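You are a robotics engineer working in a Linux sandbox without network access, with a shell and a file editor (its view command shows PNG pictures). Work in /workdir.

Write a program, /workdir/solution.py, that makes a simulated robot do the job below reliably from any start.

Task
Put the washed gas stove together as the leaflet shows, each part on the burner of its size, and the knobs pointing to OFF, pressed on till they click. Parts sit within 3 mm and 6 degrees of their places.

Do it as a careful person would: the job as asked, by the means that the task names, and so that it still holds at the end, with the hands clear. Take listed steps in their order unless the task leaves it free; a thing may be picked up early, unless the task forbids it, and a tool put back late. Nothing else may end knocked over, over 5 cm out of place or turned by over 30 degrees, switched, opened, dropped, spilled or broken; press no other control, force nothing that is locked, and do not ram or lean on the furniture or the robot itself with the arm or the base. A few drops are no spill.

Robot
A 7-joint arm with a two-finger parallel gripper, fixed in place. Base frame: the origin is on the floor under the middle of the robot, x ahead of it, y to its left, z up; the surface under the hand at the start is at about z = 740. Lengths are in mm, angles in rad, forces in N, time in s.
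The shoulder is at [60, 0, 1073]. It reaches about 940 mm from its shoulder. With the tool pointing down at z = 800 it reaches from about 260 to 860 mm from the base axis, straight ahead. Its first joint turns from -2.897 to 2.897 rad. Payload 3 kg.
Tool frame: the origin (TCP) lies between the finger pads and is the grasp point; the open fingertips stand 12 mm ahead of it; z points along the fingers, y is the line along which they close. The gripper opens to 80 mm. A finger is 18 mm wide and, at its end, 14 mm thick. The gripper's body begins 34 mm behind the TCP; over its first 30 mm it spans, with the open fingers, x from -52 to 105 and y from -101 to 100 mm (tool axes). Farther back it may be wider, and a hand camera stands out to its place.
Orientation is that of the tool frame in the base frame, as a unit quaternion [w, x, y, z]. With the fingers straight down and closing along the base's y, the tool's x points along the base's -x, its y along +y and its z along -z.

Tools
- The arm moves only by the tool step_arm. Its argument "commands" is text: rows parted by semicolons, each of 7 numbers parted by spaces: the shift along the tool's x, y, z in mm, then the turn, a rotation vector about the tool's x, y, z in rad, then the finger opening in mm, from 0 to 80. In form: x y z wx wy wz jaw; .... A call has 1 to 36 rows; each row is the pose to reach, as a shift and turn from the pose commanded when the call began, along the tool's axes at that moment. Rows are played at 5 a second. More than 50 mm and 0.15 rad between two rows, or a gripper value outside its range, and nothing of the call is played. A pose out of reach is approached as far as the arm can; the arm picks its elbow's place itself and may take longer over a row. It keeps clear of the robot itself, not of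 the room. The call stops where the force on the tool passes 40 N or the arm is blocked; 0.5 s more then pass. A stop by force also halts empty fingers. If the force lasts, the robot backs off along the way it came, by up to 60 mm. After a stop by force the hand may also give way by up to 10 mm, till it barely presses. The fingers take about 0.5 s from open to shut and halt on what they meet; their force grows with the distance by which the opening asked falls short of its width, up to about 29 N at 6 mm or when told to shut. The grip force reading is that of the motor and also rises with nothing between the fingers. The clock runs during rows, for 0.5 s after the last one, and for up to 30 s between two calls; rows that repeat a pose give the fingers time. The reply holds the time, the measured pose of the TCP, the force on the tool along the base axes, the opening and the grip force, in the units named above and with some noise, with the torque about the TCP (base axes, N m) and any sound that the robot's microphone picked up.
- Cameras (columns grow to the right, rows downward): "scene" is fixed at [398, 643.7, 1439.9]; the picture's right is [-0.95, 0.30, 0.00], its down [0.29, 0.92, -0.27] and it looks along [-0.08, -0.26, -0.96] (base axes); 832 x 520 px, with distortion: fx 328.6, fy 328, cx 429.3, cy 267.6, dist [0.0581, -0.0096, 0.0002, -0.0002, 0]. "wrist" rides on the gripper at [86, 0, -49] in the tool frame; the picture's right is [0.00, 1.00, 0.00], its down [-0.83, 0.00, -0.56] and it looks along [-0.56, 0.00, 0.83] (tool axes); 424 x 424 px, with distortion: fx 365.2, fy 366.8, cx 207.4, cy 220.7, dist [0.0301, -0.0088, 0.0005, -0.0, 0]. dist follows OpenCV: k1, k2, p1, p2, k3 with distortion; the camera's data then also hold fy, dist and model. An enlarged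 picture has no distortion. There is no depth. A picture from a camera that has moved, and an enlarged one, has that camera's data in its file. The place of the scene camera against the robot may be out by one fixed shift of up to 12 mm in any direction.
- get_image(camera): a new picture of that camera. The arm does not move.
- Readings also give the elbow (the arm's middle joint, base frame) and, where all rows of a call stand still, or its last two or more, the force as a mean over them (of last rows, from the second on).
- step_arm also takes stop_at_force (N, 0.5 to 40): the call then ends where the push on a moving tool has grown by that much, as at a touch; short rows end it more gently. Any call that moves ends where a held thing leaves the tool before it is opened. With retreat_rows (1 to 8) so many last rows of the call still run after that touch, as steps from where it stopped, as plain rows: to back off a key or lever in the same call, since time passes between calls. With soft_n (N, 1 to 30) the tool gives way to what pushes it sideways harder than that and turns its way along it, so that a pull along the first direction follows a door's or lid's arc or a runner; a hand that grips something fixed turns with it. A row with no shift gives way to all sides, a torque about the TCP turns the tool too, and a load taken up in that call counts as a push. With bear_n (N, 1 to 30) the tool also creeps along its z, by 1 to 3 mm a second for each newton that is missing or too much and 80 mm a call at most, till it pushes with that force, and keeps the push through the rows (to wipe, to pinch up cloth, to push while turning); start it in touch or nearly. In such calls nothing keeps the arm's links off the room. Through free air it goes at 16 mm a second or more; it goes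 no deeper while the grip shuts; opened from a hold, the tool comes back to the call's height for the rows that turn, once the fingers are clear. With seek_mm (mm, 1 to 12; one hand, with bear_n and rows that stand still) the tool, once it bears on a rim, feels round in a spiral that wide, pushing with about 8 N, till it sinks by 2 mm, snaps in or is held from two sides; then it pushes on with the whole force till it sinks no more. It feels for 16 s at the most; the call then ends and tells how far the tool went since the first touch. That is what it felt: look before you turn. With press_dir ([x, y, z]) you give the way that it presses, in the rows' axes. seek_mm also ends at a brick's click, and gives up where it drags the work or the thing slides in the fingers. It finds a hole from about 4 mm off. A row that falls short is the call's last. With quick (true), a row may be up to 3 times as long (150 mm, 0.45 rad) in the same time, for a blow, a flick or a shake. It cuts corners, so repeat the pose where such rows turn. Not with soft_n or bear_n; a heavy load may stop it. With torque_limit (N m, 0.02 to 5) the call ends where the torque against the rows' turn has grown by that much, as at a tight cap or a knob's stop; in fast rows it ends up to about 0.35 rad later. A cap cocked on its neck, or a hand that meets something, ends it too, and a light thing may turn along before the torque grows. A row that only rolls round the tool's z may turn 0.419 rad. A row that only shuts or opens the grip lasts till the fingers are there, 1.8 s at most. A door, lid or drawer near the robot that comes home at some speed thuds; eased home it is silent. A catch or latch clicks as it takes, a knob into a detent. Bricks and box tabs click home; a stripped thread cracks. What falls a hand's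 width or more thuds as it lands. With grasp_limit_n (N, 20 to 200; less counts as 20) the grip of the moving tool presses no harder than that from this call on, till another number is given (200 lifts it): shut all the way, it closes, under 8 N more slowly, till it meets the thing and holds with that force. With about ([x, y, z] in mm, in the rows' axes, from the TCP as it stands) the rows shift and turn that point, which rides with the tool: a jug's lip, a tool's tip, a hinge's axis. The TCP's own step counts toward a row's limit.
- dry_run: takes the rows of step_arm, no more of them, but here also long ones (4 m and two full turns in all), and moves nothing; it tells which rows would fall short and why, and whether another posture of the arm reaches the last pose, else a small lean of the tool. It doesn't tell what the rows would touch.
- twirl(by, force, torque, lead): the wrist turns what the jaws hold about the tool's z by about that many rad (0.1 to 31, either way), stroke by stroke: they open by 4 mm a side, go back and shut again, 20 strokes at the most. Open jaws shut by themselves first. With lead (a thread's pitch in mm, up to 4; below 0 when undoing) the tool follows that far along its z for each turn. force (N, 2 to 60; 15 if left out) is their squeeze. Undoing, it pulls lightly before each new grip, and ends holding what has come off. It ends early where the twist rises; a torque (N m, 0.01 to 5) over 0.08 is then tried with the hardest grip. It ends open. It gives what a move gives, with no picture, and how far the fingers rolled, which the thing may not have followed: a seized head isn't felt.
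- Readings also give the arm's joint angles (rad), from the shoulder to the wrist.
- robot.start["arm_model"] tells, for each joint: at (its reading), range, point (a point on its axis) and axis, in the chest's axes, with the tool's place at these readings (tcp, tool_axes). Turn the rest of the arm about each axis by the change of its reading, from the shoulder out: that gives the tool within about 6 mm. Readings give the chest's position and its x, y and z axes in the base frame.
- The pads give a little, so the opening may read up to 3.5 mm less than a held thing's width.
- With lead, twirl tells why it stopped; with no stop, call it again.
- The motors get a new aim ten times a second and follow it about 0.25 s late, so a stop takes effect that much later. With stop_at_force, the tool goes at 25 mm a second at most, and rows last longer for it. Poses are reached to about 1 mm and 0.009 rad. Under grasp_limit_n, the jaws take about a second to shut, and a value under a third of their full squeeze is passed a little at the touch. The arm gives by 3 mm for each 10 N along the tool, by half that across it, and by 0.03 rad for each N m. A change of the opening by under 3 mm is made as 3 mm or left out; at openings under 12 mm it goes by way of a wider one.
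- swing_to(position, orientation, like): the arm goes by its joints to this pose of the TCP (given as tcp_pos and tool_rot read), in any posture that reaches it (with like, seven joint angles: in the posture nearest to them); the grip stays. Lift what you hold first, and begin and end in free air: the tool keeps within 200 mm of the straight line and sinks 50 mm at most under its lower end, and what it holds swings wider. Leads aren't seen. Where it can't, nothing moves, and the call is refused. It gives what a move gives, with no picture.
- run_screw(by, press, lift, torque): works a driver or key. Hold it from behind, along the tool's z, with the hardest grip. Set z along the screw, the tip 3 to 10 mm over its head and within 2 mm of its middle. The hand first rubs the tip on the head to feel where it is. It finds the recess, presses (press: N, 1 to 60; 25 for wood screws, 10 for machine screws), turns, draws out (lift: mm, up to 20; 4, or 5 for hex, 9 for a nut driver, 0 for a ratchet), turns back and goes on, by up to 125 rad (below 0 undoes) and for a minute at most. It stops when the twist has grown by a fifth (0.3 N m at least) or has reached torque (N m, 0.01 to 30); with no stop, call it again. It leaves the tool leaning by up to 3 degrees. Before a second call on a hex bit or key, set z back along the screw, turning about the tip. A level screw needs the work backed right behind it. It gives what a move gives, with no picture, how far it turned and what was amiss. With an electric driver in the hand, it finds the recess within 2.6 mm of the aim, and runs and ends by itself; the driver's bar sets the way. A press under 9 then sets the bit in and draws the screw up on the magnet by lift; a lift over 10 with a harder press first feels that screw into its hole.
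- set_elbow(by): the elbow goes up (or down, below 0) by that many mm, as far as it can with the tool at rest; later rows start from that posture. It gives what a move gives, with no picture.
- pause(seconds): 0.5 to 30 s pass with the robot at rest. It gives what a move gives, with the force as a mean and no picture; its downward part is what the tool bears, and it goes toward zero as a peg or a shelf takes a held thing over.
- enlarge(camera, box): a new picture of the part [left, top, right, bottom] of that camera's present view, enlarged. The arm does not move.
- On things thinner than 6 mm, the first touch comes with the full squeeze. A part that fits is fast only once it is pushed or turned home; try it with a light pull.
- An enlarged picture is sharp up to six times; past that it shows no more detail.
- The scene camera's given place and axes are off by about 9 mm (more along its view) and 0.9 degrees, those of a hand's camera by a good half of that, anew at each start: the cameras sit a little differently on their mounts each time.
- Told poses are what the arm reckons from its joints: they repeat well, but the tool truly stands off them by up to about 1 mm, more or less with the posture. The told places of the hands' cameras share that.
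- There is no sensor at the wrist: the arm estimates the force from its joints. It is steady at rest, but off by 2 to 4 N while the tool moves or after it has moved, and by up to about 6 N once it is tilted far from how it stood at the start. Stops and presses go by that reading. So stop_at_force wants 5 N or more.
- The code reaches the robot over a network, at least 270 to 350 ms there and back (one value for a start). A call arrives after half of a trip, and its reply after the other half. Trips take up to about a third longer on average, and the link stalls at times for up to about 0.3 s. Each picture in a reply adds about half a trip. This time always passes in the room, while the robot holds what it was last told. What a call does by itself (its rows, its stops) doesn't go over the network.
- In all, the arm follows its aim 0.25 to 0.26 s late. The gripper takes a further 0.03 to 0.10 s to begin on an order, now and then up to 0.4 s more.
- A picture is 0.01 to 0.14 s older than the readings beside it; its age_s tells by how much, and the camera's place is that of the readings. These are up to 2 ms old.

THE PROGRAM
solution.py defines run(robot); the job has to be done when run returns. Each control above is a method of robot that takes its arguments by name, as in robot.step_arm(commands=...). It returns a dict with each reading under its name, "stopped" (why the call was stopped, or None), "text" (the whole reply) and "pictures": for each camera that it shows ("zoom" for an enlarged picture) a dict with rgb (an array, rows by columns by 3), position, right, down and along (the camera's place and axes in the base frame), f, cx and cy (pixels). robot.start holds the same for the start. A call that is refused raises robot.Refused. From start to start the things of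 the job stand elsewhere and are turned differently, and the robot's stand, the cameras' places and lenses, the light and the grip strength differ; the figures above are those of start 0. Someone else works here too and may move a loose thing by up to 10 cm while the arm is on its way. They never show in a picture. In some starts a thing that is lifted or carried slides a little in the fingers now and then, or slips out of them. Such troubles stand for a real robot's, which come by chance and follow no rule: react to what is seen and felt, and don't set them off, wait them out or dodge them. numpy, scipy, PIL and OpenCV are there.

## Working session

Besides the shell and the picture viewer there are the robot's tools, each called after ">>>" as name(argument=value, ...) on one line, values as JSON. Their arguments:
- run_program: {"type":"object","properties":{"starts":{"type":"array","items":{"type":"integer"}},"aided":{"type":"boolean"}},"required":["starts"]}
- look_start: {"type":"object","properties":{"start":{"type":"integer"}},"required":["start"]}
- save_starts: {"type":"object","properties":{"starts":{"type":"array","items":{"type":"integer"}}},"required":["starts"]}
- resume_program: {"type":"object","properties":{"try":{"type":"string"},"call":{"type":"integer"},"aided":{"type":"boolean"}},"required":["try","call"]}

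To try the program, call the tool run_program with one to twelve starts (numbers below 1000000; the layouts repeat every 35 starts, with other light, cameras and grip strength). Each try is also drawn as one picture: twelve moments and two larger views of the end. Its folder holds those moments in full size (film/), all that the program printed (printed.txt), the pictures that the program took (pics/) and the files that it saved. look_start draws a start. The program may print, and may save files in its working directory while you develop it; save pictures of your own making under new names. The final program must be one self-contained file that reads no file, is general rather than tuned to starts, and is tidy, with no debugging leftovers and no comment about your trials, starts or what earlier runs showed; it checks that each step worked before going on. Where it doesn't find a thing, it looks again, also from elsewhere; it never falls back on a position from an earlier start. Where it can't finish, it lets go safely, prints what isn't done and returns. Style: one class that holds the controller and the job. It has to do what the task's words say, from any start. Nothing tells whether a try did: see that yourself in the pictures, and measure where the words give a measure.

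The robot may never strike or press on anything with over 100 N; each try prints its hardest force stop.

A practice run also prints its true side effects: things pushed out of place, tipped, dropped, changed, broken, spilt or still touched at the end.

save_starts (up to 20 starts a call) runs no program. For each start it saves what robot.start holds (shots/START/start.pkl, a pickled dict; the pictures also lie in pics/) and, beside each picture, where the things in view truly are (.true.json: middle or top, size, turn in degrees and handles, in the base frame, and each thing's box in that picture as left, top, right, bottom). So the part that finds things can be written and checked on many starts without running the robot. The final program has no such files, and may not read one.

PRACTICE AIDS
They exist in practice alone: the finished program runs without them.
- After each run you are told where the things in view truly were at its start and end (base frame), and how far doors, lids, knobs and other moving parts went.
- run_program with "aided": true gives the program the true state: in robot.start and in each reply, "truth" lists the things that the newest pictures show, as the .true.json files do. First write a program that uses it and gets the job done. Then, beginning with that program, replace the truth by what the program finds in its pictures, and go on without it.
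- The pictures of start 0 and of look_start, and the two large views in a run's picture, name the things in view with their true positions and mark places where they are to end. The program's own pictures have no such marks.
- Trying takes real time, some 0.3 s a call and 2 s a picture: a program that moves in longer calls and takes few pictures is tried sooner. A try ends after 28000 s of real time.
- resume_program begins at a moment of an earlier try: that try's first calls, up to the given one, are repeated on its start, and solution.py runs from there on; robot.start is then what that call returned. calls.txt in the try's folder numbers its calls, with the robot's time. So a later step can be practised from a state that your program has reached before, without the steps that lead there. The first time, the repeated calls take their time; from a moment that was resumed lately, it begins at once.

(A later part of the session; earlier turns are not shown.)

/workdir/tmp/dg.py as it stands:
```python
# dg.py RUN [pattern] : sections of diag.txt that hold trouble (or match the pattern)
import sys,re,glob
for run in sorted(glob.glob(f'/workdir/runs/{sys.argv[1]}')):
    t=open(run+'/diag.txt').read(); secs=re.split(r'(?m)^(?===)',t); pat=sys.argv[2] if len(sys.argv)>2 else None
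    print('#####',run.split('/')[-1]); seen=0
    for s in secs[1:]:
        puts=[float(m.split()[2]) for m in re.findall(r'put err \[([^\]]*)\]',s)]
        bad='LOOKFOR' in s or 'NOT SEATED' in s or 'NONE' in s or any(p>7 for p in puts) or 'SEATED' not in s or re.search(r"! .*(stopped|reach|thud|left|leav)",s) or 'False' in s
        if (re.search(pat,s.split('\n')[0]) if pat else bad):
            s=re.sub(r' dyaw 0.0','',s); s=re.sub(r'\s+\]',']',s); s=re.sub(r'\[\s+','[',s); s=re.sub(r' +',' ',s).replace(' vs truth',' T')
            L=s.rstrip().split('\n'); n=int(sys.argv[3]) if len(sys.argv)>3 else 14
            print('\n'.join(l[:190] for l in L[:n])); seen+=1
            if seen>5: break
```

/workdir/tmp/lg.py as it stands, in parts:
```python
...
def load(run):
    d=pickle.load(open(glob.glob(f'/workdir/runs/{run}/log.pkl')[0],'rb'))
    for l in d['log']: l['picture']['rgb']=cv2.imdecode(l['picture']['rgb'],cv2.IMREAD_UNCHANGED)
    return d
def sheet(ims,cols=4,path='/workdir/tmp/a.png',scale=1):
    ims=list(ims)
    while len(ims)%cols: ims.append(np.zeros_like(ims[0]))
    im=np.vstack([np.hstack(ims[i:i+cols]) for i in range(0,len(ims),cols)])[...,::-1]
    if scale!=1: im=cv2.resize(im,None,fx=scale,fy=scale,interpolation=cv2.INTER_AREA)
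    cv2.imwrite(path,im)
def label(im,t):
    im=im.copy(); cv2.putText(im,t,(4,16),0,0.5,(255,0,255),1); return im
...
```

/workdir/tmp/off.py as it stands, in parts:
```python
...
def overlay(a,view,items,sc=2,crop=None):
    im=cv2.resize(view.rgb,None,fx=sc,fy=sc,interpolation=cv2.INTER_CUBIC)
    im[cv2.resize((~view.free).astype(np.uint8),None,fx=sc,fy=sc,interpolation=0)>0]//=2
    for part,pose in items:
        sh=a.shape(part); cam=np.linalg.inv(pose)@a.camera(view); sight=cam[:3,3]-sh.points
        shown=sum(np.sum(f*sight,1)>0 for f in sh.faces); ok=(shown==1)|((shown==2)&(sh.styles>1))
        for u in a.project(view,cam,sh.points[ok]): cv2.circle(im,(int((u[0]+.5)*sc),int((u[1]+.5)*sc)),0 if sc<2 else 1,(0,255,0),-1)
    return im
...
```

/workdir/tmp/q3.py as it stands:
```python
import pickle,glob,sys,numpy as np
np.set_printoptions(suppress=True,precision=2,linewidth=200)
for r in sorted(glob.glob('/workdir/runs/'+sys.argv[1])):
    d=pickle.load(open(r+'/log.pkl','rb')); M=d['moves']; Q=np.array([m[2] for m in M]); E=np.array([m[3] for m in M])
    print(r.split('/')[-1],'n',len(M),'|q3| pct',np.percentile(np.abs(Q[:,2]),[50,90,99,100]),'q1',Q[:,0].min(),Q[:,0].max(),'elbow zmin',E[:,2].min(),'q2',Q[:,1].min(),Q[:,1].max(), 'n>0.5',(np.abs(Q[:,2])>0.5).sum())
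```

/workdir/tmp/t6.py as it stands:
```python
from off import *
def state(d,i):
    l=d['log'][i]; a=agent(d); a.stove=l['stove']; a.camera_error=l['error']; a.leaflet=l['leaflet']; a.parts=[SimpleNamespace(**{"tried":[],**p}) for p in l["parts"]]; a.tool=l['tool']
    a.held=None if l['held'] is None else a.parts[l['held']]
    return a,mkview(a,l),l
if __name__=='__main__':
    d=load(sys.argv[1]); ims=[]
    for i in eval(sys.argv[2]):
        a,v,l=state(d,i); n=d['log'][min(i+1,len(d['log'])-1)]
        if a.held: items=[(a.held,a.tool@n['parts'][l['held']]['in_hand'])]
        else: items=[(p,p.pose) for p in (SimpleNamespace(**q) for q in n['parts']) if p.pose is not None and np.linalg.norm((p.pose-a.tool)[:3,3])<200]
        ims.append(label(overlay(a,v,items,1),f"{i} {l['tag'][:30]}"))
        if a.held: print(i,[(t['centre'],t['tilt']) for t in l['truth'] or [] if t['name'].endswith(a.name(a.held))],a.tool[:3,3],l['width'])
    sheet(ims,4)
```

>>> run_program(starts=[4,18,10,9,11,12,13,14], aided=true)

```text
start 4: the program ran to its end; ended at 1036 s after 395 calls; force stops 2, the hardest at 56 N; side effects: none; picture: runs/020_start4/film.png
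truly, at the start (base frame, mm): gas stove middle [417.0, 318.0, 782.0], turned -45.0 degrees; large drip dish middle [839.0, -19.0, 754.0], turned -45.0 degrees; large burner crown middle [219.0, 682.0, 758.0], turned -46.0 degrees; large burner cap middle [732.0, 46.0, 755.0], turned -45.0 degrees; pan support middle [-25.0, 626.0, 775.0], turned -46.0 degrees; small drip dish middle [730.0, -129.0, 754.0], turned -45.0 degrees; small burner crown middle [26.0, 508.0, 758.0], turned -46.0 degrees; small burner cap middle [721.0, 156.0, 755.0], turned -45.0 degrees; pan support middle [150.0, 566.0, 775.0], turned -31.0 degrees; medium drip dish middle [612.0, -18.0, 754.0], turned -45.0 degrees; medium burner crown middle [86.0, 449.0, 758.0], turned -46.0 degrees; medium burner cap middle [647.0, 118.0, 755.0], turned 53.0 degrees; pan support middle [97.0, 744.0, 775.0], turned -16.0 degrees; stove knob middle [275.0, 617.0, 761.0], turned -46.0 degrees; stove knob middle [777.0, 252.0, 759.0], turned -73.0 degrees; stove knob middle [916.0, 100.0, 761.0], turned -104.0 degrees
truly, at the end (base frame, mm): gas stove middle [417.0, 318.0, 782.0], turned -45.0 degrees; large drip dish middle [315.0, 457.0, 812.0], turned -87.0 degrees; large burner cap middle [315.0, 456.0, 837.0], turned 15.0 degrees; pan support middle [556.0, 217.0, 833.0], turned -135.0 degrees; small drip dish middle [436.0, 338.0, 812.0], turned 24.0 degrees; small burner crown middle [436.0, 337.0, 826.0], turned -106.0 degrees; small burner cap middle [436.0, 337.0, 837.0], turned -75.0 degrees; pan support middle [437.0, 337.0, 833.0], turned -45.0 degrees; medium drip dish middle [557.0, 217.0, 812.0], turned 3.0 degrees; medium burner crown middle [556.0, 217.0, 826.0], turned -121.0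 degrees; medium burner cap middle [556.0, 217.0, 837.0], turned 23.0 degrees; pan support middle [316.0, 457.0, 833.0], turned 45.0 degrees; stove knob middle [344.0, 245.0, 823.0], turned -45.0 degrees; stove knob middle [464.0, 125.0, 823.0], turned -45.0 degrees; stove knob middle [223.0, 365.0, 823.0], turned -45.0 degrees; drip dish board middle [742.0, 14.0, 744.0], turned -45.0 degrees
 The stove is put together. not seated pan support, FAIL pan support x2, aside x3
calls 395 pics 129 sim 1036.2 cpu 70

start 18: the program ran to its end; ended at 915 s after 348 calls; force stops 0; side effects: none; picture: runs/020_start18/film.png
truly, at the start (base frame, mm): gas stove middle [536.0, 293.0, 782.0], turned -45.0 degrees; large drip dish middle [945.0, -54.0, 754.0], turned -45.0 degrees; large burner crown middle [329.0, 654.0, 758.0], turned -45.0 degrees; large burner cap middle [838.0, 11.0, 755.0], turned -45.0 degrees; pan support middle [85.0, 594.0, 775.0], turned -45.0 degrees; small drip dish middle [836.0, -164.0, 754.0], turned -45.0 degrees; small burner crown middle [138.0, 477.0, 758.0], turned -45.0 degrees; small burner cap middle [827.0, 120.0, 755.0], turned -45.0 degrees; pan support middle [262.0, 537.0, 775.0], turned -30.0 degrees; medium drip dish middle [696.0, -73.0, 754.0], turned 106.0 degrees; medium burner crown middle [187.0, 385.0, 758.0], turned 135.0 degrees; medium burner cap middle [764.0, 71.0, 755.0], turned -45.0 degrees; pan support middle [205.0, 714.0, 775.0], turned -15.0 degrees; stove knob middle [385.0, 591.0, 761.0], turned -45.0 degrees; stove knob middle [909.0, 196.0, 758.0], turned -55.0 degrees; stove knob middle [887.0, 74.0, 761.0], turned -60.0 degrees
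truly, at the end (base frame, mm): gas stove middle [536.0, 293.0, 782.0], turned -45.0 degrees; large drip dish middle [433.0, 430.0, 812.0], turned -172.0 degrees; large burner crown middle [434.0, 430.0, 826.0], turned -90.0 degrees; large burner cap middle [434.0, 431.0, 837.0], turned 60.0 degrees; pan support middle [434.0, 431.0, 833.0], turned -134.0 degrees; small drip dish middle [555.0, 312.0, 812.0], turned -92.0 degrees; small burner crown middle [555.0, 311.0, 826.0], turned -105.0 degrees; small burner cap middle [555.0, 311.0, 837.0], turned -89.0 degrees; pan support middle [676.0, 191.0, 833.0], turned -134.0 degrees; medium drip dish middle [677.0, 192.0, 812.0], turned 166.0 degrees; medium burner crown middle [676.0, 192.0, 826.0], turned 136.0 degrees; medium burner cap middle [676.0, 192.0, 837.0], turned -90.0 degrees; pan support middle [554.0, 311.0, 833.0], turned -44.0 degrees; stove knob middle [584.0, 99.0, 823.0], turned -45.0 degrees; stove knob middle [463.0, 219.0, 823.0], turned -44.0 degrees; stove knob middle [342.0, 338.0, 823.0], turned -44.0 degrees
 The stove is put together. aside x3
calls 348 pics 113 sim 914.9 cpu 60

start 10: the program ran to its end; ended at 870 s after 320 calls; force stops 0; side effects: none; picture: runs/020_start10/film.png
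truly, at the start (base frame, mm): gas stove middle [401.0, 370.0, 782.0], turned -45.0 degrees; large drip dish middle [839.0, 52.0, 754.0], turned -45.0 degrees; large burner crown middle [223.0, 760.0, 758.0], turned -45.0 degrees; large burner cap middle [732.0, 117.0, 755.0], turned -45.0 degrees; pan support middle [-21.0, 700.0, 775.0], turned -45.0 degrees; small drip dish middle [730.0, -58.0, 754.0], turned -45.0 degrees; small burner crown middle [2.0, 549.0, 754.0], turned -99.0 degrees; small burner cap middle [742.0, 209.0, 755.0], turned 54.0 degrees; pan support middle [155.0, 643.0, 775.0], turned -30.0 degrees; medium drip dish middle [612.0, 53.0, 754.0], turned -45.0 degrees; medium burner crown middle [93.0, 525.0, 758.0], turned -45.0 degrees; medium burner cap middle [658.0, 177.0, 755.0], turned -45.0 degrees; pan support middle [99.0, 820.0, 775.0], turned -15.0 degrees; stove knob middle [279.0, 697.0, 761.0], turned -45.0 degrees; stove knob middle [874.0, 207.0, 761.0], turned 13.0 degrees; stove knob middle [753.0, 352.0, 753.0], turned 68.0 degrees
truly, at the end (base frame, mm): gas stove middle [401.0, 370.0, 782.0], turned -45.0 degrees; large drip dish middle [301.0, 509.0, 812.0], turned -159.0 degrees; large burner crown middle [300.0, 510.0, 826.0], turned -105.0 degrees; large burner cap middle [300.0, 510.0, 837.0], turned -76.0 degrees; pan support middle [420.0, 389.0, 833.0], turned -135.0 degrees; small drip dish middle [420.0, 389.0, 812.0], turned -174.0 degrees; small burner crown middle [419.0, 388.0, 826.0], turned -155.0 degrees; small burner cap middle [420.0, 388.0, 837.0], turned 5.0 degrees; pan support middle [539.0, 268.0, 833.0], turned -136.0 degrees; medium drip dish middle [538.0, 268.0, 812.0], turned -88.0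 degrees; medium burner crown middle [539.0, 267.0, 826.0], turned -90.0 degrees; medium burner cap middle [539.0, 267.0, 837.0], turned -46.0 degrees; pan support middle [300.0, 509.0, 833.0], turned 45.0 degrees; stove knob middle [446.0, 176.0, 823.0], turned -45.0 degrees; stove knob middle [327.0, 297.0, 823.0], turned -46.0 degrees; stove knob middle [208.0, 419.0, 823.0], turned -45.0 degrees
 The stove is put together. aside
calls 320 pics 107 sim 869.8 cpu 64

start 9: the program ran to its end; ended at 993 s after 385 calls; force stops 0; side effects: none; picture: runs/020_start9/film.png
truly, at the start (base frame, mm): gas stove middle [488.0, 78.0, 782.0], turned -90.0 degrees; large drip dish middle [530.0, -457.0, 754.0], turned -90.0 degrees; large burner crown middle [597.0, 475.0, 758.0], turned -92.0 degrees; large burner cap middle [488.0, -340.0, 755.0], turned 77.0 degrees; pan support middle [387.0, 613.0, 775.0], turned -92.0 degrees; small drip dish middle [375.0, -457.0, 754.0], turned -90.0 degrees; small burner crown middle [318.0, 478.0, 758.0], turned -108.0 degrees; small burner cap middle [570.0, -250.0, 755.0], turned -90.0 degrees; pan support middle [465.0, 444.0, 775.0], turned -77.0 degrees; medium drip dish middle [370.0, -295.0, 754.0], turned -90.0 degrees; medium burner crown middle [325.0, 409.0, 758.0], turned -93.0 degrees; medium burner cap middle [490.0, -240.0, 755.0], turned -90.0 degrees; pan support middle [556.0, 606.0, 775.0], turned -62.0 degrees; stove knob middle [588.0, 390.0, 761.0], turned -92.0 degrees; stove knob middle [666.0, -220.0, 761.0], turned 164.0 degrees; stove knob middle [659.0, -405.0, 761.0], turned 168.0 degrees
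truly, at the end (base frame, mm): gas stove middle [488.0, 78.0, 782.0], turned -90.0 degrees; large drip dish middle [516.0, 247.0, 812.0], turned -162.0 degrees; large burner crown middle [515.0, 248.0, 826.0], turned -92.0 degrees; large burner cap middle [515.0, 248.0, 837.0], turned -14.0 degrees; pan support middle [515.0, 249.0, 833.0], turned 179.0 degrees; small drip dish middle [515.0, 79.0, 812.0], turned -27.0 degrees; small burner crown middle [514.0, 78.0, 826.0], turned 176.0 degrees; small burner cap middle [514.0, 78.0, 837.0], turned -90.0 degrees; pan support middle [515.0, 78.0, 833.0], turned -90.0 degrees; medium drip dish middle [514.0, -92.0, 812.0], turned -129.0 degrees; medium burner crown middle [513.0, -92.0, 826.0], turned 131.0 degrees; medium burner cap middle [513.0, -92.0, 837.0], turned -75.0 degrees; pan support middle [513.0, -92.0, 833.0], turned 0.0 degrees; stove knob middle [385.0, 249.0, 823.0], turned -90.0 degrees; stove knob middle [383.0, -91.0, 823.0], turned -90.0 degrees; stove knob middle [384.0, 79.0, 823.0], turned -90.0 degrees
 The stove is put together. moved small dish, FAIL small dish, catch medium cap1, FAIL medium cap, aside
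calls 385 pics 125 sim 992.3 cpu 73

start 11: the program ran to its end; ended at 867 s after 320 calls; force stops 0; side effects: none; picture: runs/020_start11/film.png
truly, at the start (base frame, mm): gas stove middle [417.0, 318.0, 782.0], turned -45.0 degrees; large drip dish middle [864.0, 1.0, 754.0], turned -31.0 degrees; large burner crown middle [223.0, 689.0, 758.0], turned -45.0 degrees; large burner cap middle [732.0, 46.0, 755.0], turned -45.0 degrees; pan support middle [-21.0, 629.0, 775.0], turned -45.0 degrees; small drip dish middle [692.0, -142.0, 754.0], turned 140.0 degrees; small burner crown middle [32.0, 513.0, 758.0], turned -45.0 degrees; small burner cap middle [721.0, 156.0, 755.0], turned -45.0 degrees; pan support middle [156.0, 573.0, 775.0], turned -30.0 degrees; medium drip dish middle [612.0, -18.0, 754.0], turned -45.0 degrees; medium burner crown middle [93.0, 454.0, 758.0], turned -45.0 degrees; medium burner cap middle [658.0, 106.0, 755.0], turned -45.0 degrees; pan support middle [99.0, 750.0, 775.0], turned -15.0 degrees; stove knob middle [289.0, 639.0, 761.0], turned 177.0 degrees; stove knob middle [904.0, 126.0, 759.0], turned 120.0 degrees; stove knob middle [839.0, 191.0, 759.0], turned -20.0 degrees
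truly, at the end (base frame, mm): gas stove middle [417.0, 318.0, 782.0], turned -45.0 degrees; large drip dish middle [316.0, 456.0, 812.0], turned -159.0 degrees; large burner crown middle [315.0, 456.0, 826.0], turned -91.0 degrees; pan support middle [315.0, 457.0, 833.0], turned -135.0 degrees; small drip dish middle [436.0, 337.0, 812.0], turned 39.0 degrees; small burner crown middle [436.0, 337.0, 826.0], turned -136.0 degrees; small burner cap middle [437.0, 337.0, 837.0], turned -90.0 degrees; pan support middle [556.0, 217.0, 833.0], turned -135.0 degrees; medium drip dish middle [556.0, 217.0, 812.0], turned 4.0 degrees; medium burner crown middle [556.0, 217.0, 826.0], turned -120.0 degrees; medium burner cap middle [556.0, 217.0, 837.0], turned -90.0 degrees; pan support middle [435.0, 337.0, 833.0], turned 45.0 degrees; stove knob middle [223.0, 365.0, 823.0], turned -45.0 degrees; stove knob middle [969.0, 137.0, 753.0], turned 110.0 degrees; stove knob middle [344.0, 245.0, 823.0], turned -45.0 degrees; drip dish board middle [742.0, 14.0, 744.0], turned -45.0 degrees
 Not done: knob catch small cap, aside x8, lookfor knob, FAIL knob x7, room knob x6
calls 320 pics 109 sim 866.8 cpu 79

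start 12: the program ran to its end; ended at 959 s after 371 calls; force stops 0; side effects: none; picture: runs/020_start12/film.png
truly, at the start (base frame, mm): gas stove middle [417.0, 389.0, 782.0], turned -45.0 degrees; large drip dish middle [839.0, 52.0, 754.0], turned -45.0 degrees; large burner crown middle [223.0, 760.0, 758.0], turned -45.0 degrees; large burner cap middle [732.0, 117.0, 755.0], turned -45.0 degrees; pan support middle [-21.0, 700.0, 775.0], turned -45.0 degrees; small drip dish middle [730.0, -58.0, 754.0], turned -45.0 degrees; small burner crown middle [19.0, 555.0, 758.0], turned -165.0 degrees; small burner cap middle [721.0, 226.0, 755.0], turned -45.0 degrees; pan support middle [155.0, 643.0, 775.0], turned -30.0 degrees; medium drip dish middle [612.0, 53.0, 754.0], turned -45.0 degrees; medium burner crown middle [93.0, 525.0, 758.0], turned -45.0 degrees; medium burner cap middle [658.0, 177.0, 755.0], turned -45.0 degrees; pan support middle [99.0, 820.0, 775.0], turned -15.0 degrees; stove knob middle [314.0, 714.0, 761.0], turned -86.0 degrees; stove knob middle [880.0, 144.0, 761.0], turned -141.0 degrees; stove knob middle [824.0, 192.0, 761.0], turned -162.0 degrees
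truly, at the end (base frame, mm): gas stove middle [417.0, 389.0, 782.0], turned -45.0 degrees; large drip dish middle [316.0, 528.0, 812.0], turned 54.0 degrees; large burner cap middle [315.0, 528.0, 837.0], turned -90.0 degrees; pan support middle [555.0, 286.0, 833.0], turned -135.0 degrees; small drip dish middle [436.0, 408.0, 812.0], turned -142.0 degrees; small burner crown middle [436.0, 407.0, 826.0], turned 165.0 degrees; small burner cap middle [436.0, 407.0, 837.0], turned -90.0 degrees; pan support middle [435.0, 407.0, 833.0], turned -45.0 degrees; medium drip dish middle [556.0, 287.0, 812.0], turned -72.0 degrees; medium burner crown middle [556.0, 287.0, 826.0], turned -150.0 degrees; medium burner cap middle [557.0, 288.0, 837.0], turned -45.0 degrees; pan support middle [315.0, 528.0, 833.0], turned 45.0 degrees; stove knob middle [223.0, 436.0, 823.0], turned -45.0 degrees; stove knob middle [344.0, 315.0, 823.0], turned -45.0 degrees; stove knob middle [464.0, 195.0, 823.0], turned -45.0 degrees; drip dish board middle [742.0, 85.0, 744.0], turned -45.0 degrees
 The stove is put together. moved small dish, FAIL small dish, lookfor pan support, FAIL pan support, aside x2, lookfor knob, FAIL knob
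calls 371 pics 123 sim 958.4 cpu 69

start 13: the program ran to its end; ended at 861 s after 333 calls; force stops 0; side effects: none; picture: runs/020_start13/film.png
truly, at the start (base frame, mm): gas stove middle [470.0, -170.0, 782.0], turned -90.0 degrees; large drip dish middle [530.0, -707.0, 754.0], turned -90.0 degrees; large burner crown middle [595.0, 230.0, 758.0], turned -90.0 degrees; large burner cap middle [500.0, -585.0, 755.0], turned -90.0 degrees; pan support middle [380.0, 360.0, 775.0], turned -90.0 degrees; small drip dish middle [375.0, -707.0, 754.0], turned -90.0 degrees; small burner crown middle [313.0, 239.0, 758.0], turned -15.0 degrees; small burner cap middle [570.0, -473.0, 755.0], turned 2.0 degrees; pan support middle [465.0, 195.0, 775.0], turned -75.0 degrees; medium drip dish middle [345.0, -540.0, 754.0], turned -92.0 degrees; medium burner crown middle [337.0, 155.0, 758.0], turned -90.0 degrees; medium burner cap middle [476.0, -477.0, 755.0], turned -170.0 degrees; pan support middle [550.0, 360.0, 775.0], turned -60.0 degrees; stove knob middle [590.0, 145.0, 761.0], turned -90.0 degrees; stove knob middle [678.0, -593.0, 759.0], turned -106.0 degrees; stove knob middle [600.0, -547.0, 761.0], turned -69.0 degrees
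truly, at the end (base frame, mm): gas stove middle [470.0, -170.0, 782.0], turned -90.0 degrees; large drip dish middle [496.0, 0.0, 812.0], turned 67.0 degrees; large burner crown middle [496.0, 0.0, 826.0], turned -90.0 degrees; large burner cap middle [496.0, 0.0, 837.0], turned 180.0 degrees; pan support middle [497.0, -340.0, 833.0], turned -180.0 degrees; small drip dish middle [496.0, -171.0, 812.0], turned -178.0 degrees; small burner crown middle [496.0, -169.0, 826.0], turned -90.0 degrees; small burner cap middle [497.0, -170.0, 837.0], turned 2.0 degrees; pan support middle [497.0, -171.0, 833.0], turned -90.0 degrees; medium drip dish middle [497.0, -339.0, 812.0], turned -135.0 degrees; medium burner crown middle [496.0, -340.0, 826.0], turned -180.0 degrees; medium burner cap middle [496.0, -340.0, 837.0], turned 145.0 degrees; pan support middle [496.0, 0.0, 833.0], turned -90.0 degrees; stove knob middle [366.0, -170.0, 823.0], turned -90.0 degrees; stove knob middle [366.0, -340.0, 823.0], turned -90.0 degrees; drip dish board middle [485.0, -615.0, 744.0], turned -90.0 degrees
 The stove is put together. moved large cap, FAIL large cap, aside
calls 333 pics 111 sim 861.0 cpu 67

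start 14: the program ran to its end; ended at 888 s after 331 calls; force stops 0; side effects: none; picture: runs/020_start14/film.png
truly, at the start (base frame, mm): gas stove middle [470.0, 80.0, 782.0], turned -90.0 degrees; large drip dish middle [530.0, -457.0, 754.0], turned -90.0 degrees; large burner crown middle [595.0, 480.0, 758.0], turned -90.0 degrees; large burner cap middle [500.0, -335.0, 755.0], turned -90.0 degrees; pan support middle [380.0, 610.0, 775.0], turned -90.0 degrees; small drip dish middle [375.0, -457.0, 754.0], turned -90.0 degrees; small burner crown middle [315.0, 493.0, 758.0], turned -39.0 degrees; small burner cap middle [570.0, -250.0, 755.0], turned -90.0 degrees; pan support middle [465.0, 445.0, 775.0], turned -75.0 degrees; medium drip dish middle [369.0, -311.0, 754.0], turned -1.0 degrees; medium burner crown middle [337.0, 405.0, 758.0], turned -90.0 degrees; medium burner cap middle [490.0, -240.0, 755.0], turned -90.0 degrees; pan support middle [550.0, 610.0, 775.0], turned -60.0 degrees; stove knob middle [590.0, 395.0, 761.0], turned -90.0 degrees; stove knob middle [684.0, -372.0, 758.0], turned -16.0 degrees; stove knob middle [682.0, -268.0, 758.0], turned 144.0 degrees
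truly, at the end (base frame, mm): gas stove middle [470.0, 80.0, 782.0], turned -90.0 degrees; large drip dish middle [495.0, 250.0, 812.0], turned 55.0 degrees; large burner crown middle [496.0, 250.0, 826.0], turned -75.0 degrees; large burner cap middle [495.0, 251.0, 837.0], turned 0.0 degrees; pan support middle [496.0, -90.0, 833.0], turned 0.0 degrees; small drip dish middle [496.0, 80.0, 812.0], turned 10.0 degrees; small burner crown middle [496.0, 80.0, 826.0], turned -129.0 degrees; small burner cap middle [496.0, 80.0, 837.0], turned -90.0 degrees; pan support middle [496.0, 80.0, 833.0], turned -90.0 degrees; medium drip dish middle [497.0, -89.0, 812.0], turned -1.0 degrees; medium burner crown middle [496.0, -90.0, 826.0], turned 180.0 degrees; medium burner cap middle [496.0, -90.0, 837.0], turned -74.0 degrees; pan support middle [495.0, 250.0, 833.0], turned 0.0 degrees; stove knob middle [366.0, 250.0, 823.0], turned -90.0 degrees; stove knob middle [366.0, 80.0, 823.0], turned -90.0 degrees; stove knob middle [366.0, -90.0, 823.0], turned -90.0 degrees
 The stove is put together. aside x2
calls 331 pics 108 sim 887.9 cpu 68
```

```bash
cd /workdir/tmp && python dg.py "020_start11" "knob" 26 | cut -c1-200 | sed -n 1,75p; grep -n -B3 -A12 "^-- aside" ../runs/020_start11/diag.txt | head -30 | cut -c1-200
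```

```text
##### 020_start11
== knob large [481. 176. -60.] call 239
-- aside [481. 176. -60.]
 plan c10.5 lean 24->48 w11 yaw 22->139
 locate pic 86 q 0.29 moved [6.3 2.6 -0.7] T [-58.4 -8.5 5.8] tilt 25.1/0 dyaw 6.8
 LOOKFOR knob pic 87
 found [519. 237. -66.] T [0.6 0.5 1.2] tilt 0.1/0 dyaw 1.2
 plan NONE
 untwist 243 1 [0.54 0.85 -0.63] -> [0.25 0.76 -0.16] [0. -0. -0.]
== knob large [-317. 110. -58.] call 246
 plan c5.1 lean 0->0 w11 yaw 197->-21
 locate pic 89 q 0.95 moved [0.4 -0.9 -1.4] T [0.6 -0.7 0.2] tilt 0.1/0 dyaw 0.4
 still pic 90 True q 0.92 
 load pic 91 True w 11.2 q 0.96/0.96 off [-0.5 0.2 0.] [0.3 0.1 -0.2] T [0.2 -0.3 0.3] tilt 0.1/0 dyaw 0.4
 untwist 255 1 [0.64 0.9 0.69] -> [0.96 0.76 0.3] [-1. 0. -1.]
 load pic 92 True w 11.2 q 0.99/0.99 off [-0.6 0.7 0.] [0.3 0.1 -0.2] T [0.1 0.5 0.7] tilt 0.1/0 dyaw -0.5
 put err [0.2 0.2 3.5] entry [-0.6 -0.7] F [-1.9, -2.4, 2.2] w 11.2
 ! 267 glide glide ['heard: snap'] [224. 365. 837.]
 press err [0.1 -0.1 7.8] F [-3.6, -7.4, 20.7] w 11.2
 locate pic 93 q 0.94 moved [0.2 0.2 -0.9] T [0.6 0.6 -0.6] tilt 0.0/0 dyaw -0.0
 misplacement [0.3 -0.9 0. 0.]
 SEATED T [0.4 0.4 0.3] tilt 0.0/0 dyaw -0.0
== knob small [388. 178. -62.] call 271
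-- aside [388. 178. -62.]
 plan c6.8 lean 12->36 w36 yaw 28->109
 locate pic 94 q 0.87 moved [0.2 -1.1 2.1] T [0.9 0.6 -0.2] tilt 23.8/24 dyaw -1.8
 still pic 95 True q 0.70 
 load pic 96 True w 33.8 q 0.86/0.86 off [-0.1 0.5 -0.3] [-0.4 0.1 -0.2] T [0.9 0.9 -0.2] tilt 23.8/24 dyaw -0.8
 load pic 97 True w 33.8 q 0.88/0.88 off [-0.2 1. -0.4] [-0.4 0.1 -0.2] T [-1.1 1.1 0.4] tilt 0.2/1 dyaw -3.3
 put err [0.1 0.2 3.2] entry [0.1 0.4] F [-0.6, -1.5, 0.6] w 33.8
 plan c4.2 lean 6->6 w11 yaw 139->4
 locate pic 98 q 0.96 moved [1.3 -0.2 -1.2] T [-0.8 1. 0.3] tilt 0.2/0 dyaw 0.5
 still pic 99 True q 0.95 
 load pic 100 True w 11.2 q 0.99/0.99 off [0.1 0.1 0.3] [-0.2 0.4 0.1] T [-0.5 -0.2 0.5] tilt 0.2/0 dyaw 0.5
 load pic 101 True w 11.2 q 0.99/0.99 off [-0.1 0.4 0.2] [-0.2 0.4 0.1] T [0.4 0.7 -0.] tilt 0.2/0 dyaw 0.2
 put err [0.2 0.3 3.5] entry [0.2 0.2] F [-1.5, -0.7, -0.9] w 11.2
 ! 302 glide glide ['heard: snap'] [344. 245. 838.]
 press err [0.2 0. 6.] F [-3.7, -5.8, 19.7] w 11.2
 locate pic 102 q 0.90 moved [0.2 0.3 -0.9] T [-0.2 0.4 -0.6] tilt 0.1/0 dyaw -0.8
 misplacement [0.3 -0.9 0.1 0.8]
 SEATED T [-0.4 0.2 0.3] tilt 0.0/0 dyaw -0.0
== knob medium [519. 236. -66.] call 306
 MAKEROOM
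-- aside [519. 236. -66.]
 plan NONE
== knob medium [519. 237. -66.] call 309
 MAKEROOM
-- aside [519. 237. -66.]
 plan NONE
== knob medium [519. 236. -66.] call 311
 MAKEROOM
-- aside [519. 236. -66.]
 plan NONE
126-  misplacement [ 0.7 -0.3  0.3  0.1]
127-  SEATED vs truth [-0.3 -0.1  0.8] tilt 0.0/0 dyaw -0.0
128-== knob large [481. 176. -60.] call 239
129:-- aside [481. 176. -60.]
130-  plan c10.5 lean 24->48 w11 yaw 22->139
131-  locate pic 86 q 0.29 moved [ 6.3  2.6 -0.7] vs truth [-58.4  -8.5   5.8] tilt 25.1/0 dyaw 6.8
132-  LOOKFOR knob pic 87
133-  found [519. 237. -66.] vs truth [0.6 0.5 1.2] tilt 0.1/0 dyaw 1.2
134-  plan NONE
135-  untwist 243 1 [ 0.54  0.85 -0.63] -> [ 0.25  0.76 -0.16] [ 0. -0. -0.]
136-== knob large [-317.  110.  -58.] call 246
137-  plan c5.1 lean 0->0 w11 yaw 197->-21
138-  locate pic 89 q 0.95 moved [ 0.4 -0.9 -1.4] vs truth [ 0.6 -0.7  0.2] tilt 0.1/0 dyaw 0.4
139-  still pic 90 True q 0.92 
140-  load pic 91 True w 11.2 q 0.96/0.96 off [-0.5  0.2  0. ] [ 0.3  0.1 -0.2] vs truth [ 0.2 -0.3  0.3] tilt 0.1/0 dyaw 0.4
141-  untwist 255 1 [0.64 0.9  0.69] -> [0.96 0.76 0.3 ] [-1.  0. -1.]
--
147-  misplacement [ 0.3 -0.9  0.   0. ]
148-  SEATED vs truth [0.4 0.4 0.3] tilt 0.0/0 dyaw -0.0
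149-== knob small [388. 178. -62.] call 271
150:-- aside [388. 178. -62.]
151-  plan c6.8 lean 12->36 w36 yaw 28->109
152-  locate pic 94 q 0.87 moved [ 0.2 -1.1  2.1] vs truth [ 0.9  0.6 -0.2] tilt 23.8/24 dyaw -1.8
153-  still pic 95 True q 0.70 
154-  load pic 96 True w 33.8 q 0.86/0.86 off [-0.1  0.5 -0.3] [-0.4  0.1 -0.2] vs truth [ 0.9  0.9 -0.2] tilt 23.8/24 dyaw -0.8
155-  load pic 97 True w 33.8 q 0.88/0.88 off [-0.2  1.  -0.4] [-0.4  0.1 -0.2] vs truth [-1.1  1.1  0.4] tilt 0.2/1 dyaw -3.3
156-    put err [0.1 0.2 3.2] entry [0.1 0.4] F [-0.6, -1.5, 0.6] w 33.8
157-  plan c4.2 lean 6->6 w11 yaw 139->4
158-  locate pic 98 q 0.96 moved [ 1.3 -0.2 -1.2] vs truth [-0.8  1.   0.3] tilt 0.2/0 dyaw 0.5
159-  still pic 99 True q 0.95 
```

```bash
cd /workdir/tmp && python dg.py "020_start4" "support" 26 | cut -c1-220 | sed -n 1,60p; grep -h untwist ../runs/020_start4/diag.txt | head -20; python q3.py "020*"
```

```text
##### 020_start4
== pan support large [-528. 49. -58.] call 188
 plan c0.2 lean 1->0 w6 yaw 34->123
 locate pic 70 q 0.77 moved [-0.3 -0.1 0.3] T [-0.4 -0.2 1.] tilt 1.0/0 dyaw 0.1
 still pic 71 True q 0.75 
 load pic 72 True w 6.8 q 0.70/0.70 off [-0.2 -0.2 0.3] [-0. -0.2 0.1] T [0.3 -0.1 1.1] tilt 1.1/0 dyaw 0.3
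 load pic 73 True w 6.8 q 0.72/0.72 off [-0.2 0.1 -0.] [-0.6 -0.2 -0.1] T [0. -0. 1.6] tilt 0.7/1
 put err [0.5 0.2 3.5] entry [0.3 0.1] F [0.9, 0.7, -0.9] w 6.8
 locate pic 74 q 0.74 moved [0.2 0.4 -0.4] T [-0.2 0. 0.4] tilt 0.3/0 dyaw -0.0
 misplacement [0.4 -0.4 0.3 0.]
 SEATED T [-0.5 -0.3 0.9] tilt 0.0/0 dyaw -0.0
== pan support small [-364. -39. -59.] call 203
 plan c0.2 lean 0->0 w6 yaw 117->141
 locate pic 75 q 0.79 moved [-0.1 0. 0.5] T [0.5 0.4 0.8] tilt 0.5/0 dyaw -0.1
 still pic 76 True q 0.76 
 load pic 77 True w 6.8 q 0.71/0.71 off [-0.6 -0. -0.1] [-0.1 -0.1 0.1] T [-0.1 0.1 0.7] tilt 0.2/0 dyaw 0.3
 load pic 78 True w 6.8 q 0.66/0.69 off [2.5 0.7 0.4] [-0.5 -1. 0.3] T [1.3 -0.8 4.] tilt 0.8/5 dyaw 0.1
 put err [0.1 0.6 3.1] entry [0.2 -0.2] F [-0.4, 0.3, -1.1] w 6.8
 locate pic 79 q 0.76 moved [-2.6 1. -0.5] T [0.1 -0.6 0.4] tilt 0.2/0 dyaw -0.4
 misplacement [2.8 -0.5 0.2 0.4]
 locate pic 80 q 0.75 moved [-2.5 1.1 -0.4] T [0.3 -0.5 0.5] tilt 0.2/0 dyaw -0.4
 misplacement [2.7 -0.4 0.2 0.4]
 NOT SEATED T [2.7 -1.6 0.9] tilt 0.0/0 dyaw -0.0
== pan support small [-531. -122. -59.] call 222
 plan c5.3 lean 0->0 w6 yaw 85->141
 locate pic 82 q 0.80 moved [-0.1 -0.3 0.5] T [-0.6 -0.5 0.8] tilt 0.5/0 dyaw -0.1
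 still pic 83 True q 0.75 
 load pic 84 True w 6.8 q 0.71/0.72 off [-0.1 0.3 -1.] [0.7 0.9 0.2] T [-0.1 -0.3 1.7] tilt 1.5/0
 ! 231 travel carry ['stopped in row 33: the force on the tool passed its limit at 41 N (the readings are from after the stop); the commanded pose is now the measured one'] [480. 339. 910.]
 load pic 85 True w 6.8 q 0.74/0.74 off [-1.5 0.7 -3.4] [1.5 1.3 -0.1] T [0. -0.5 1.] tilt 1.0/0 dyaw -0.3
 ! 233 travel carry ['stopped in row 11: the force on the tool passed its limit at 56 N (the readings are from after the stop); the commanded pose is now the measured one'] [481. 338. 909.]
 load pic 86 True w 7.1 q 0.75/0.75 off [-2.2 1.3 -5.5] [2. 1.9 -0.2] T [0.6 -0.1 1.1] tilt 1.0/0 dyaw 0.2
 load pic 87 True w 6.8 q 0.69/0.69 off [0.2 0.5 -5.5] [1.6 1.9 0.5] T [1. -0.6 5.3] tilt 0.1/5 dyaw 0.3
 put err [-0.5 -0.4 3.9] entry [0.6 0.7] F [0.1, -0.1, -1.1] w 6.8
 untwist 241 1 [1.08 0.6 0.62] -> [1.58 0.5 0.08] [-0. 0. 0.]
== pan support small [-2. -1. -1.] call 244
 plan c0.1 lean 0->0 w6 yaw 141->141
 locate pic 89 q 0.75 moved [-0.3 -0.1 0.2] T [-0.7 -0.3 0.5] tilt 0.2/0 dyaw -0.3
 still pic 90 True q 0.70 
 load pic 91 True w 6.8 q 0.73/0.73 off [0.1 0.7 0.3] [0. 0.3 -0.2] T [0.1 0. 0.4] tilt 0.3/0 dyaw 0.4
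 load pic 92 True w 6.8 q 0.72/0.72 off [-0.5 0.8 -0.1] [-0.1 0.3 -0.2] T [0.4 -0.3 0.8] tilt 0.3/0 dyaw -0.2
 put err [0.6 0.2 3.] entry [-0.4 0.4] F [0.6, -0.3, 1.0] w 6.8
 locate pic 93 q 0.76 moved [0.7 0.5 -0.3] T [-0.6 -0.1 0.5] tilt 0.2/0 dyaw 0.1
 misplacement [0.9 -0.3 0.2 0.2]
 SEATED T [-1.3 -0.6 0.9] tilt 0.0/0 dyaw -0.0
== pan support medium [-532. -124. -58.] call 259
 plan c0.4 lean 0->0 w6 yaw 171->158
 locate pic 94 q 0.77 moved [-0. -0.1 0.1] T [-0.4 0.5 0.9] tilt 0.9/0 dyaw -0.5
 still pic 95 True q 0.75 
 load pic 96 True w 6.8 q 0.73/0.73 off [-1. 0.1 0.] [0. 0.5 0.2] T [0. 0.1 0.8] tilt 1.2/0 dyaw 0.6
 load pic 97 True w 6.8 q 0.73/0.74 off [-0.6 0.4 0.1] [0.1 0.6 0.1] T [0.4 -0.7 1.] tilt 0.4/1 dyaw -0.4
 put err [0.7 0.5 3.] entry [-0.3 0.2] F [0.4, -1.3, -1.4] w 6.8
 locate pic 98 q 0.75 moved [-0.1 1. -0.4] T [-0.1 0.1 0.4] tilt 0.2/0 dyaw -0.1
 misplacement [1. -0.4 0.2 0.1]
 SEATED T [-0.1 -0.8 0.9] tilt 0.0/0 dyaw -0.0
  untwist 2 1 [ 0.94 -0.51 -0.63] -> [ 0.85 -0.48 -0.55] [ 0.  0. -0.]
  untwist 7 1 [ 0.56 -0.53 -0.71] -> [ 0.23 -0.44 -0.41] [0. 0. 0.]
  untwist 241 1 [1.08 0.6  0.62] -> [1.58 0.5  0.08] [-0.  0.  0.]
  untwist 284 1 [ 0.55  1.45 -0.92] -> [ 0.29  1.25 -0.29] [0. 0. 0.]
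  untwist 291 3 [-1.25  0.56  1.26] -> [-0.24  0.17  0.25] [-0.  0. 11.]
  untwist 314 3 [ 0.4  -0.19  0.8 ] -> [ 1.09 -0.14  0.06] [-0.  1.  3.]
020_start10 n 214 |q3| pct [0.27 0.54 0.79 0.82] q1 -0.377 1.854 elbow zmin 1081.9 q2 -0.473 1.293 n>0.5 41
020_start11 n 212 |q3| pct [0.24 0.57 0.74 0.77] q1 -0.391 1.787 elbow zmin 1125.2 q2 -0.529 1.157 n>0.5 30
020_start12 n 249 |q3| pct [0.16 0.51 0.81 0.88] q1 -0.668 1.644 elbow zmin 1096.0 q2 -0.489 1.25 n>0.5 29
020_start13 n 223 |q3| pct [0.26 0.54 0.73 0.88] q1 -1.854 0.607 elbow zmin 1072.9 q2 -0.663 1.328 n>0.5 31
020_start14 n 224 |q3| pct [0.25 0.51 1.41 1.42] q1 -0.935 0.833 elbow zmin 1165.0 q2 -0.679 1.031 n>0.5 26
020_start18 n 236 |q3| pct [0.17 0.44 0.64 0.67] q1 -0.349 1.351 elbow zmin 1055.9 q2 -0.447 1.372 n>0.5 9
020_start4 n 267 |q3| pct [0.22 0.62 1.09 1.26] q1 -1.25 1.756 elbow zmin 1033.9 q2 -0.534 1.524 n>0.5 44
020_start9 n 261 |q3| pct [0.19 0.44 0.73 0.86] q1 -0.74 0.757 elbow zmin 1167.0 q2 -0.585 1.025 n>0.5 14
```

```bash
cd /workdir/tmp && python dg.py "020_start9" "medium burner cap" 12 | cut -c1-200; grep -A12 "small drip" ../runs/020_start9/diag.txt | head -12 | cut -c1-160; cat > st.py <<'E'
import re,glob,sys,numpy as np
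np.set_printoptions(suppress=True,precision=2)
E=[];S={}
for r in glob.glob('/workdir/runs/'+sys.argv[1]):
    t=open(r+'/diag.txt').read()
    for a,b in re.findall(r'put err \[([^\]]*)\] entry \[([^\]]*)\]',t): E.append(np.r_[np.array(a.split(),float),np.array(b.split(),float)])
    for sec in re.split(r'(?m)^(?===)',t)[1:]:
        k=re.search('dish|crown|cap|support|knob',sec).group(0); m=re.search(r'misplacement \[([^\]]*)\]\n  (NOT )?SEATED vs truth \[([^\]]*)\]',sec)
        if m: S.setdefault(k,[]).append([float(m.group(1).split()[0]),np.hypot(*np.array(m.group(3).split(),float)[:2])])
E=np.array(E); print('put xy sd',E[:,:2].std(0),'entry sd',E[:,3:].std(0),np.corrcoef(E[:,0],E[:,3])[0,1])
for k,v in S.items(): v=np.array(v); print(k,len(v),'measured',np.percentile(v[:,0],[50,90,100]),'true',np.percentile(v[:,1],[50,90,100]))
E
python st.py "020*"
```

```text
##### 020_start9
== medium burner cap medium [318. -22. -58.] call 174
 plan c2.5 lean 10->10 w56 yaw 134->116
 locate pic 65 q 0.92 moved [-1.2 5.6 -3.3] T [-1.6 7.3 -1.7] tilt 5.2/0
 still pic 66 True q 0.75 
 load pic 67 True w 54.6 q 0.55/0.58 off [0.1 -0.6 0.1] [-0.1 -0.1 -0.2] T [-1.9 7.4 -2.5] tilt 5.2/0
 load pic 68 True w 54.6 q 0.80/0.81 off [-1.6 -0.3 -1.3] [0.3 0.3 -0.2] T [-1.8 9.3 -0.3] tilt 0.8/5
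 put err [-0.3 0.3 8.9] entry [0.2 -0.7] F [-0.4, 0.0, -0.7] w 54.6
 load pic 69 True w 54.6 q 0.76/0.79 off [-1.9 -0.2 -1.2] [0.2 0. -0.2] T [-2.1 8.9 0.] tilt 0.3/4
 put err [-0.1 0.6 8.9] entry [0.3 -0.6] F [-0.2, 0.0, -0.2] w 54.6
 load pic 70 True w 54.6 q 0.80/0.80 off [-2.1 -0.5 -1.2] [0. -0.1 -0.2] T [-1.5 9.6 0.4] tilt 0.3/4
 put err [0.1 -0.2 9.1] entry [0. -0.1] F [0.2, 0.2, 0.8] w 54.6
 load pic 71 True w 54.6 q 0.77/0.79 off [-2.3 -0.7 -1.2] [-0.2 -0.2 -0.2] T [-2.1 9.3 -0.1] tilt 0.3/4
== medium burner cap medium [321. -21. -59.] call 236
 plan c2.8 lean 10->10 w56 yaw 104->101
 locate pic 82 q 0.78 moved [-0.5 0.5 0.3] T [-0.4 0.7 0.9] tilt 0.4/0
 still pic 83 True q 0.90 
 load pic 84 True w 54.6 q 0.64/0.64 off [0.1 0.3 0.1] [0.4 -0.2 -0.2] T [-0. 1.1 0.9] tilt 0.7/0
 load pic 85 True w 54.6 q 0.91/0.91 off [0.1 0.3 -0.4] [0.9 -0.4 -0.2] T [0. -0. 1.7] tilt 0.5/1
 put err [-0.2 0.5 3.4] entry [0.4 -0.1] F [-1.0, 0.4, 0.9] w 54.6
 locate pic 86 q 0.88 moved [-0.4 0.7 0.2] T [-0.4 1. 1.6] tilt 0.5/0
 misplacement [0.8 0.2 0.5 0.]
 SEATED T [-0. 0.4 1.4] tilt 0.0/0
== small drip dish small [ 535. -136.  -58.] call 60
  plan c0.8 lean 9->9 w0 yaw 16->41
  locate pic 27 q 0.87 moved [ 0.2 -0.3  0.2] vs truth [0.1 0.4 0.9] tilt 0.2/0 dyaw 0.0
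  still pic 28 False q 0.31 vs truth [-45.9   8.4   0.9] tilt 0.2/0 dyaw 0.0
  untwist 65 1 [-0.32  0.62 -0.86] -> [-0.68  0.46 -0.46] [-0. -0.  0.]
== medium drip dish medium [ 374. -142.  -58.] call 68
  plan c0.6 lean 9->9 w0 yaw 89->33
  locate pic 30 q 0.94 moved [-0.4  0.1  0.4] vs truth [-0.4  0.7  1.1] tilt 0.2/0 dyaw 0.0
  still pic 31 True q 0.94 
  load pic 32 True w 0.0 q 0.46/0.91 off [-8.3 -0.8  0.4] [ 0.  -0.5 -0.2] vs truth [-0.4 -0.1  1.5] tilt 0.4/1 dyaw 0.0
  load pic 33 True w 0.0 q 0.93/0.93 off [-8.2 -1.1  0.4] [-0.2 -0.9 -0.2] vs truth [-0.9  0.1  1.9] tilt 0.5/1 dyaw 0.0
    put err [ 0.  -0.2  3.4] entry [ 0.2 -0.1] F [-1.3, 1.0, 1.5] w 0.0
put xy sd [0.35 0.32] entry sd [0.37 0.35] -0.36320218331579573
dish 24 measured [0.7 1.4 1.8] true [1.25 1.65 2.37]
crown 24 measured [0.5 0.6 0.7] true [0.77 1.31 2.2 ]
cap 24 measured [0.7  1.17 1.4 ] true [0.91 1.69 2.08]
support 25 measured [0.7 1.3 2.7] true [0.85 1.69 3.14]
knob 23 measured [0.4 0.6 0.7] true [0.54 0.98 1.49]
```

```bash
cd /workdir/tmp && cat t7.py | head -30; OMP_NUM_THREADS=1 python - <<'E'
from t6 import *
d=load('020_start9'); ims=[]; raw=[]
for i in (65,66,67,68):
    a,v,l=state(d,i); n=d['log'][i+1]; part=SimpleNamespace(**n['parts'][8])
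    pose=a.tool@part.in_hand if a.held else part.pose if i==65 else a.parts[8].pose
    ims.append(label(overlay(a,v,[(part,pose)],1),str(i))); raw.append(v.rgb)
sheet(raw+ims,4)
E
```

```text
from t6 import *
d=load(sys.argv[1]); ims=[]
for i in eval(sys.argv[2]):
    a,v,l=state(d,i)
    items=[(a.held,a.tool@a.held.in_hand)] if a.held else [(p,p.pose) for p in a.parts if p.pose is not None and p.kind==sys.argv[3] and np.linalg.norm((p.pose-a.tool)[:3,3])<120]
    v.rgb=(255*(v.rgb/255.)**0.6).astype(np.uint8)
    ims.append(label(overlay(a,v,items,1),f"{i} {l['tag'][:30]}"))
sheet(ims,4)
```

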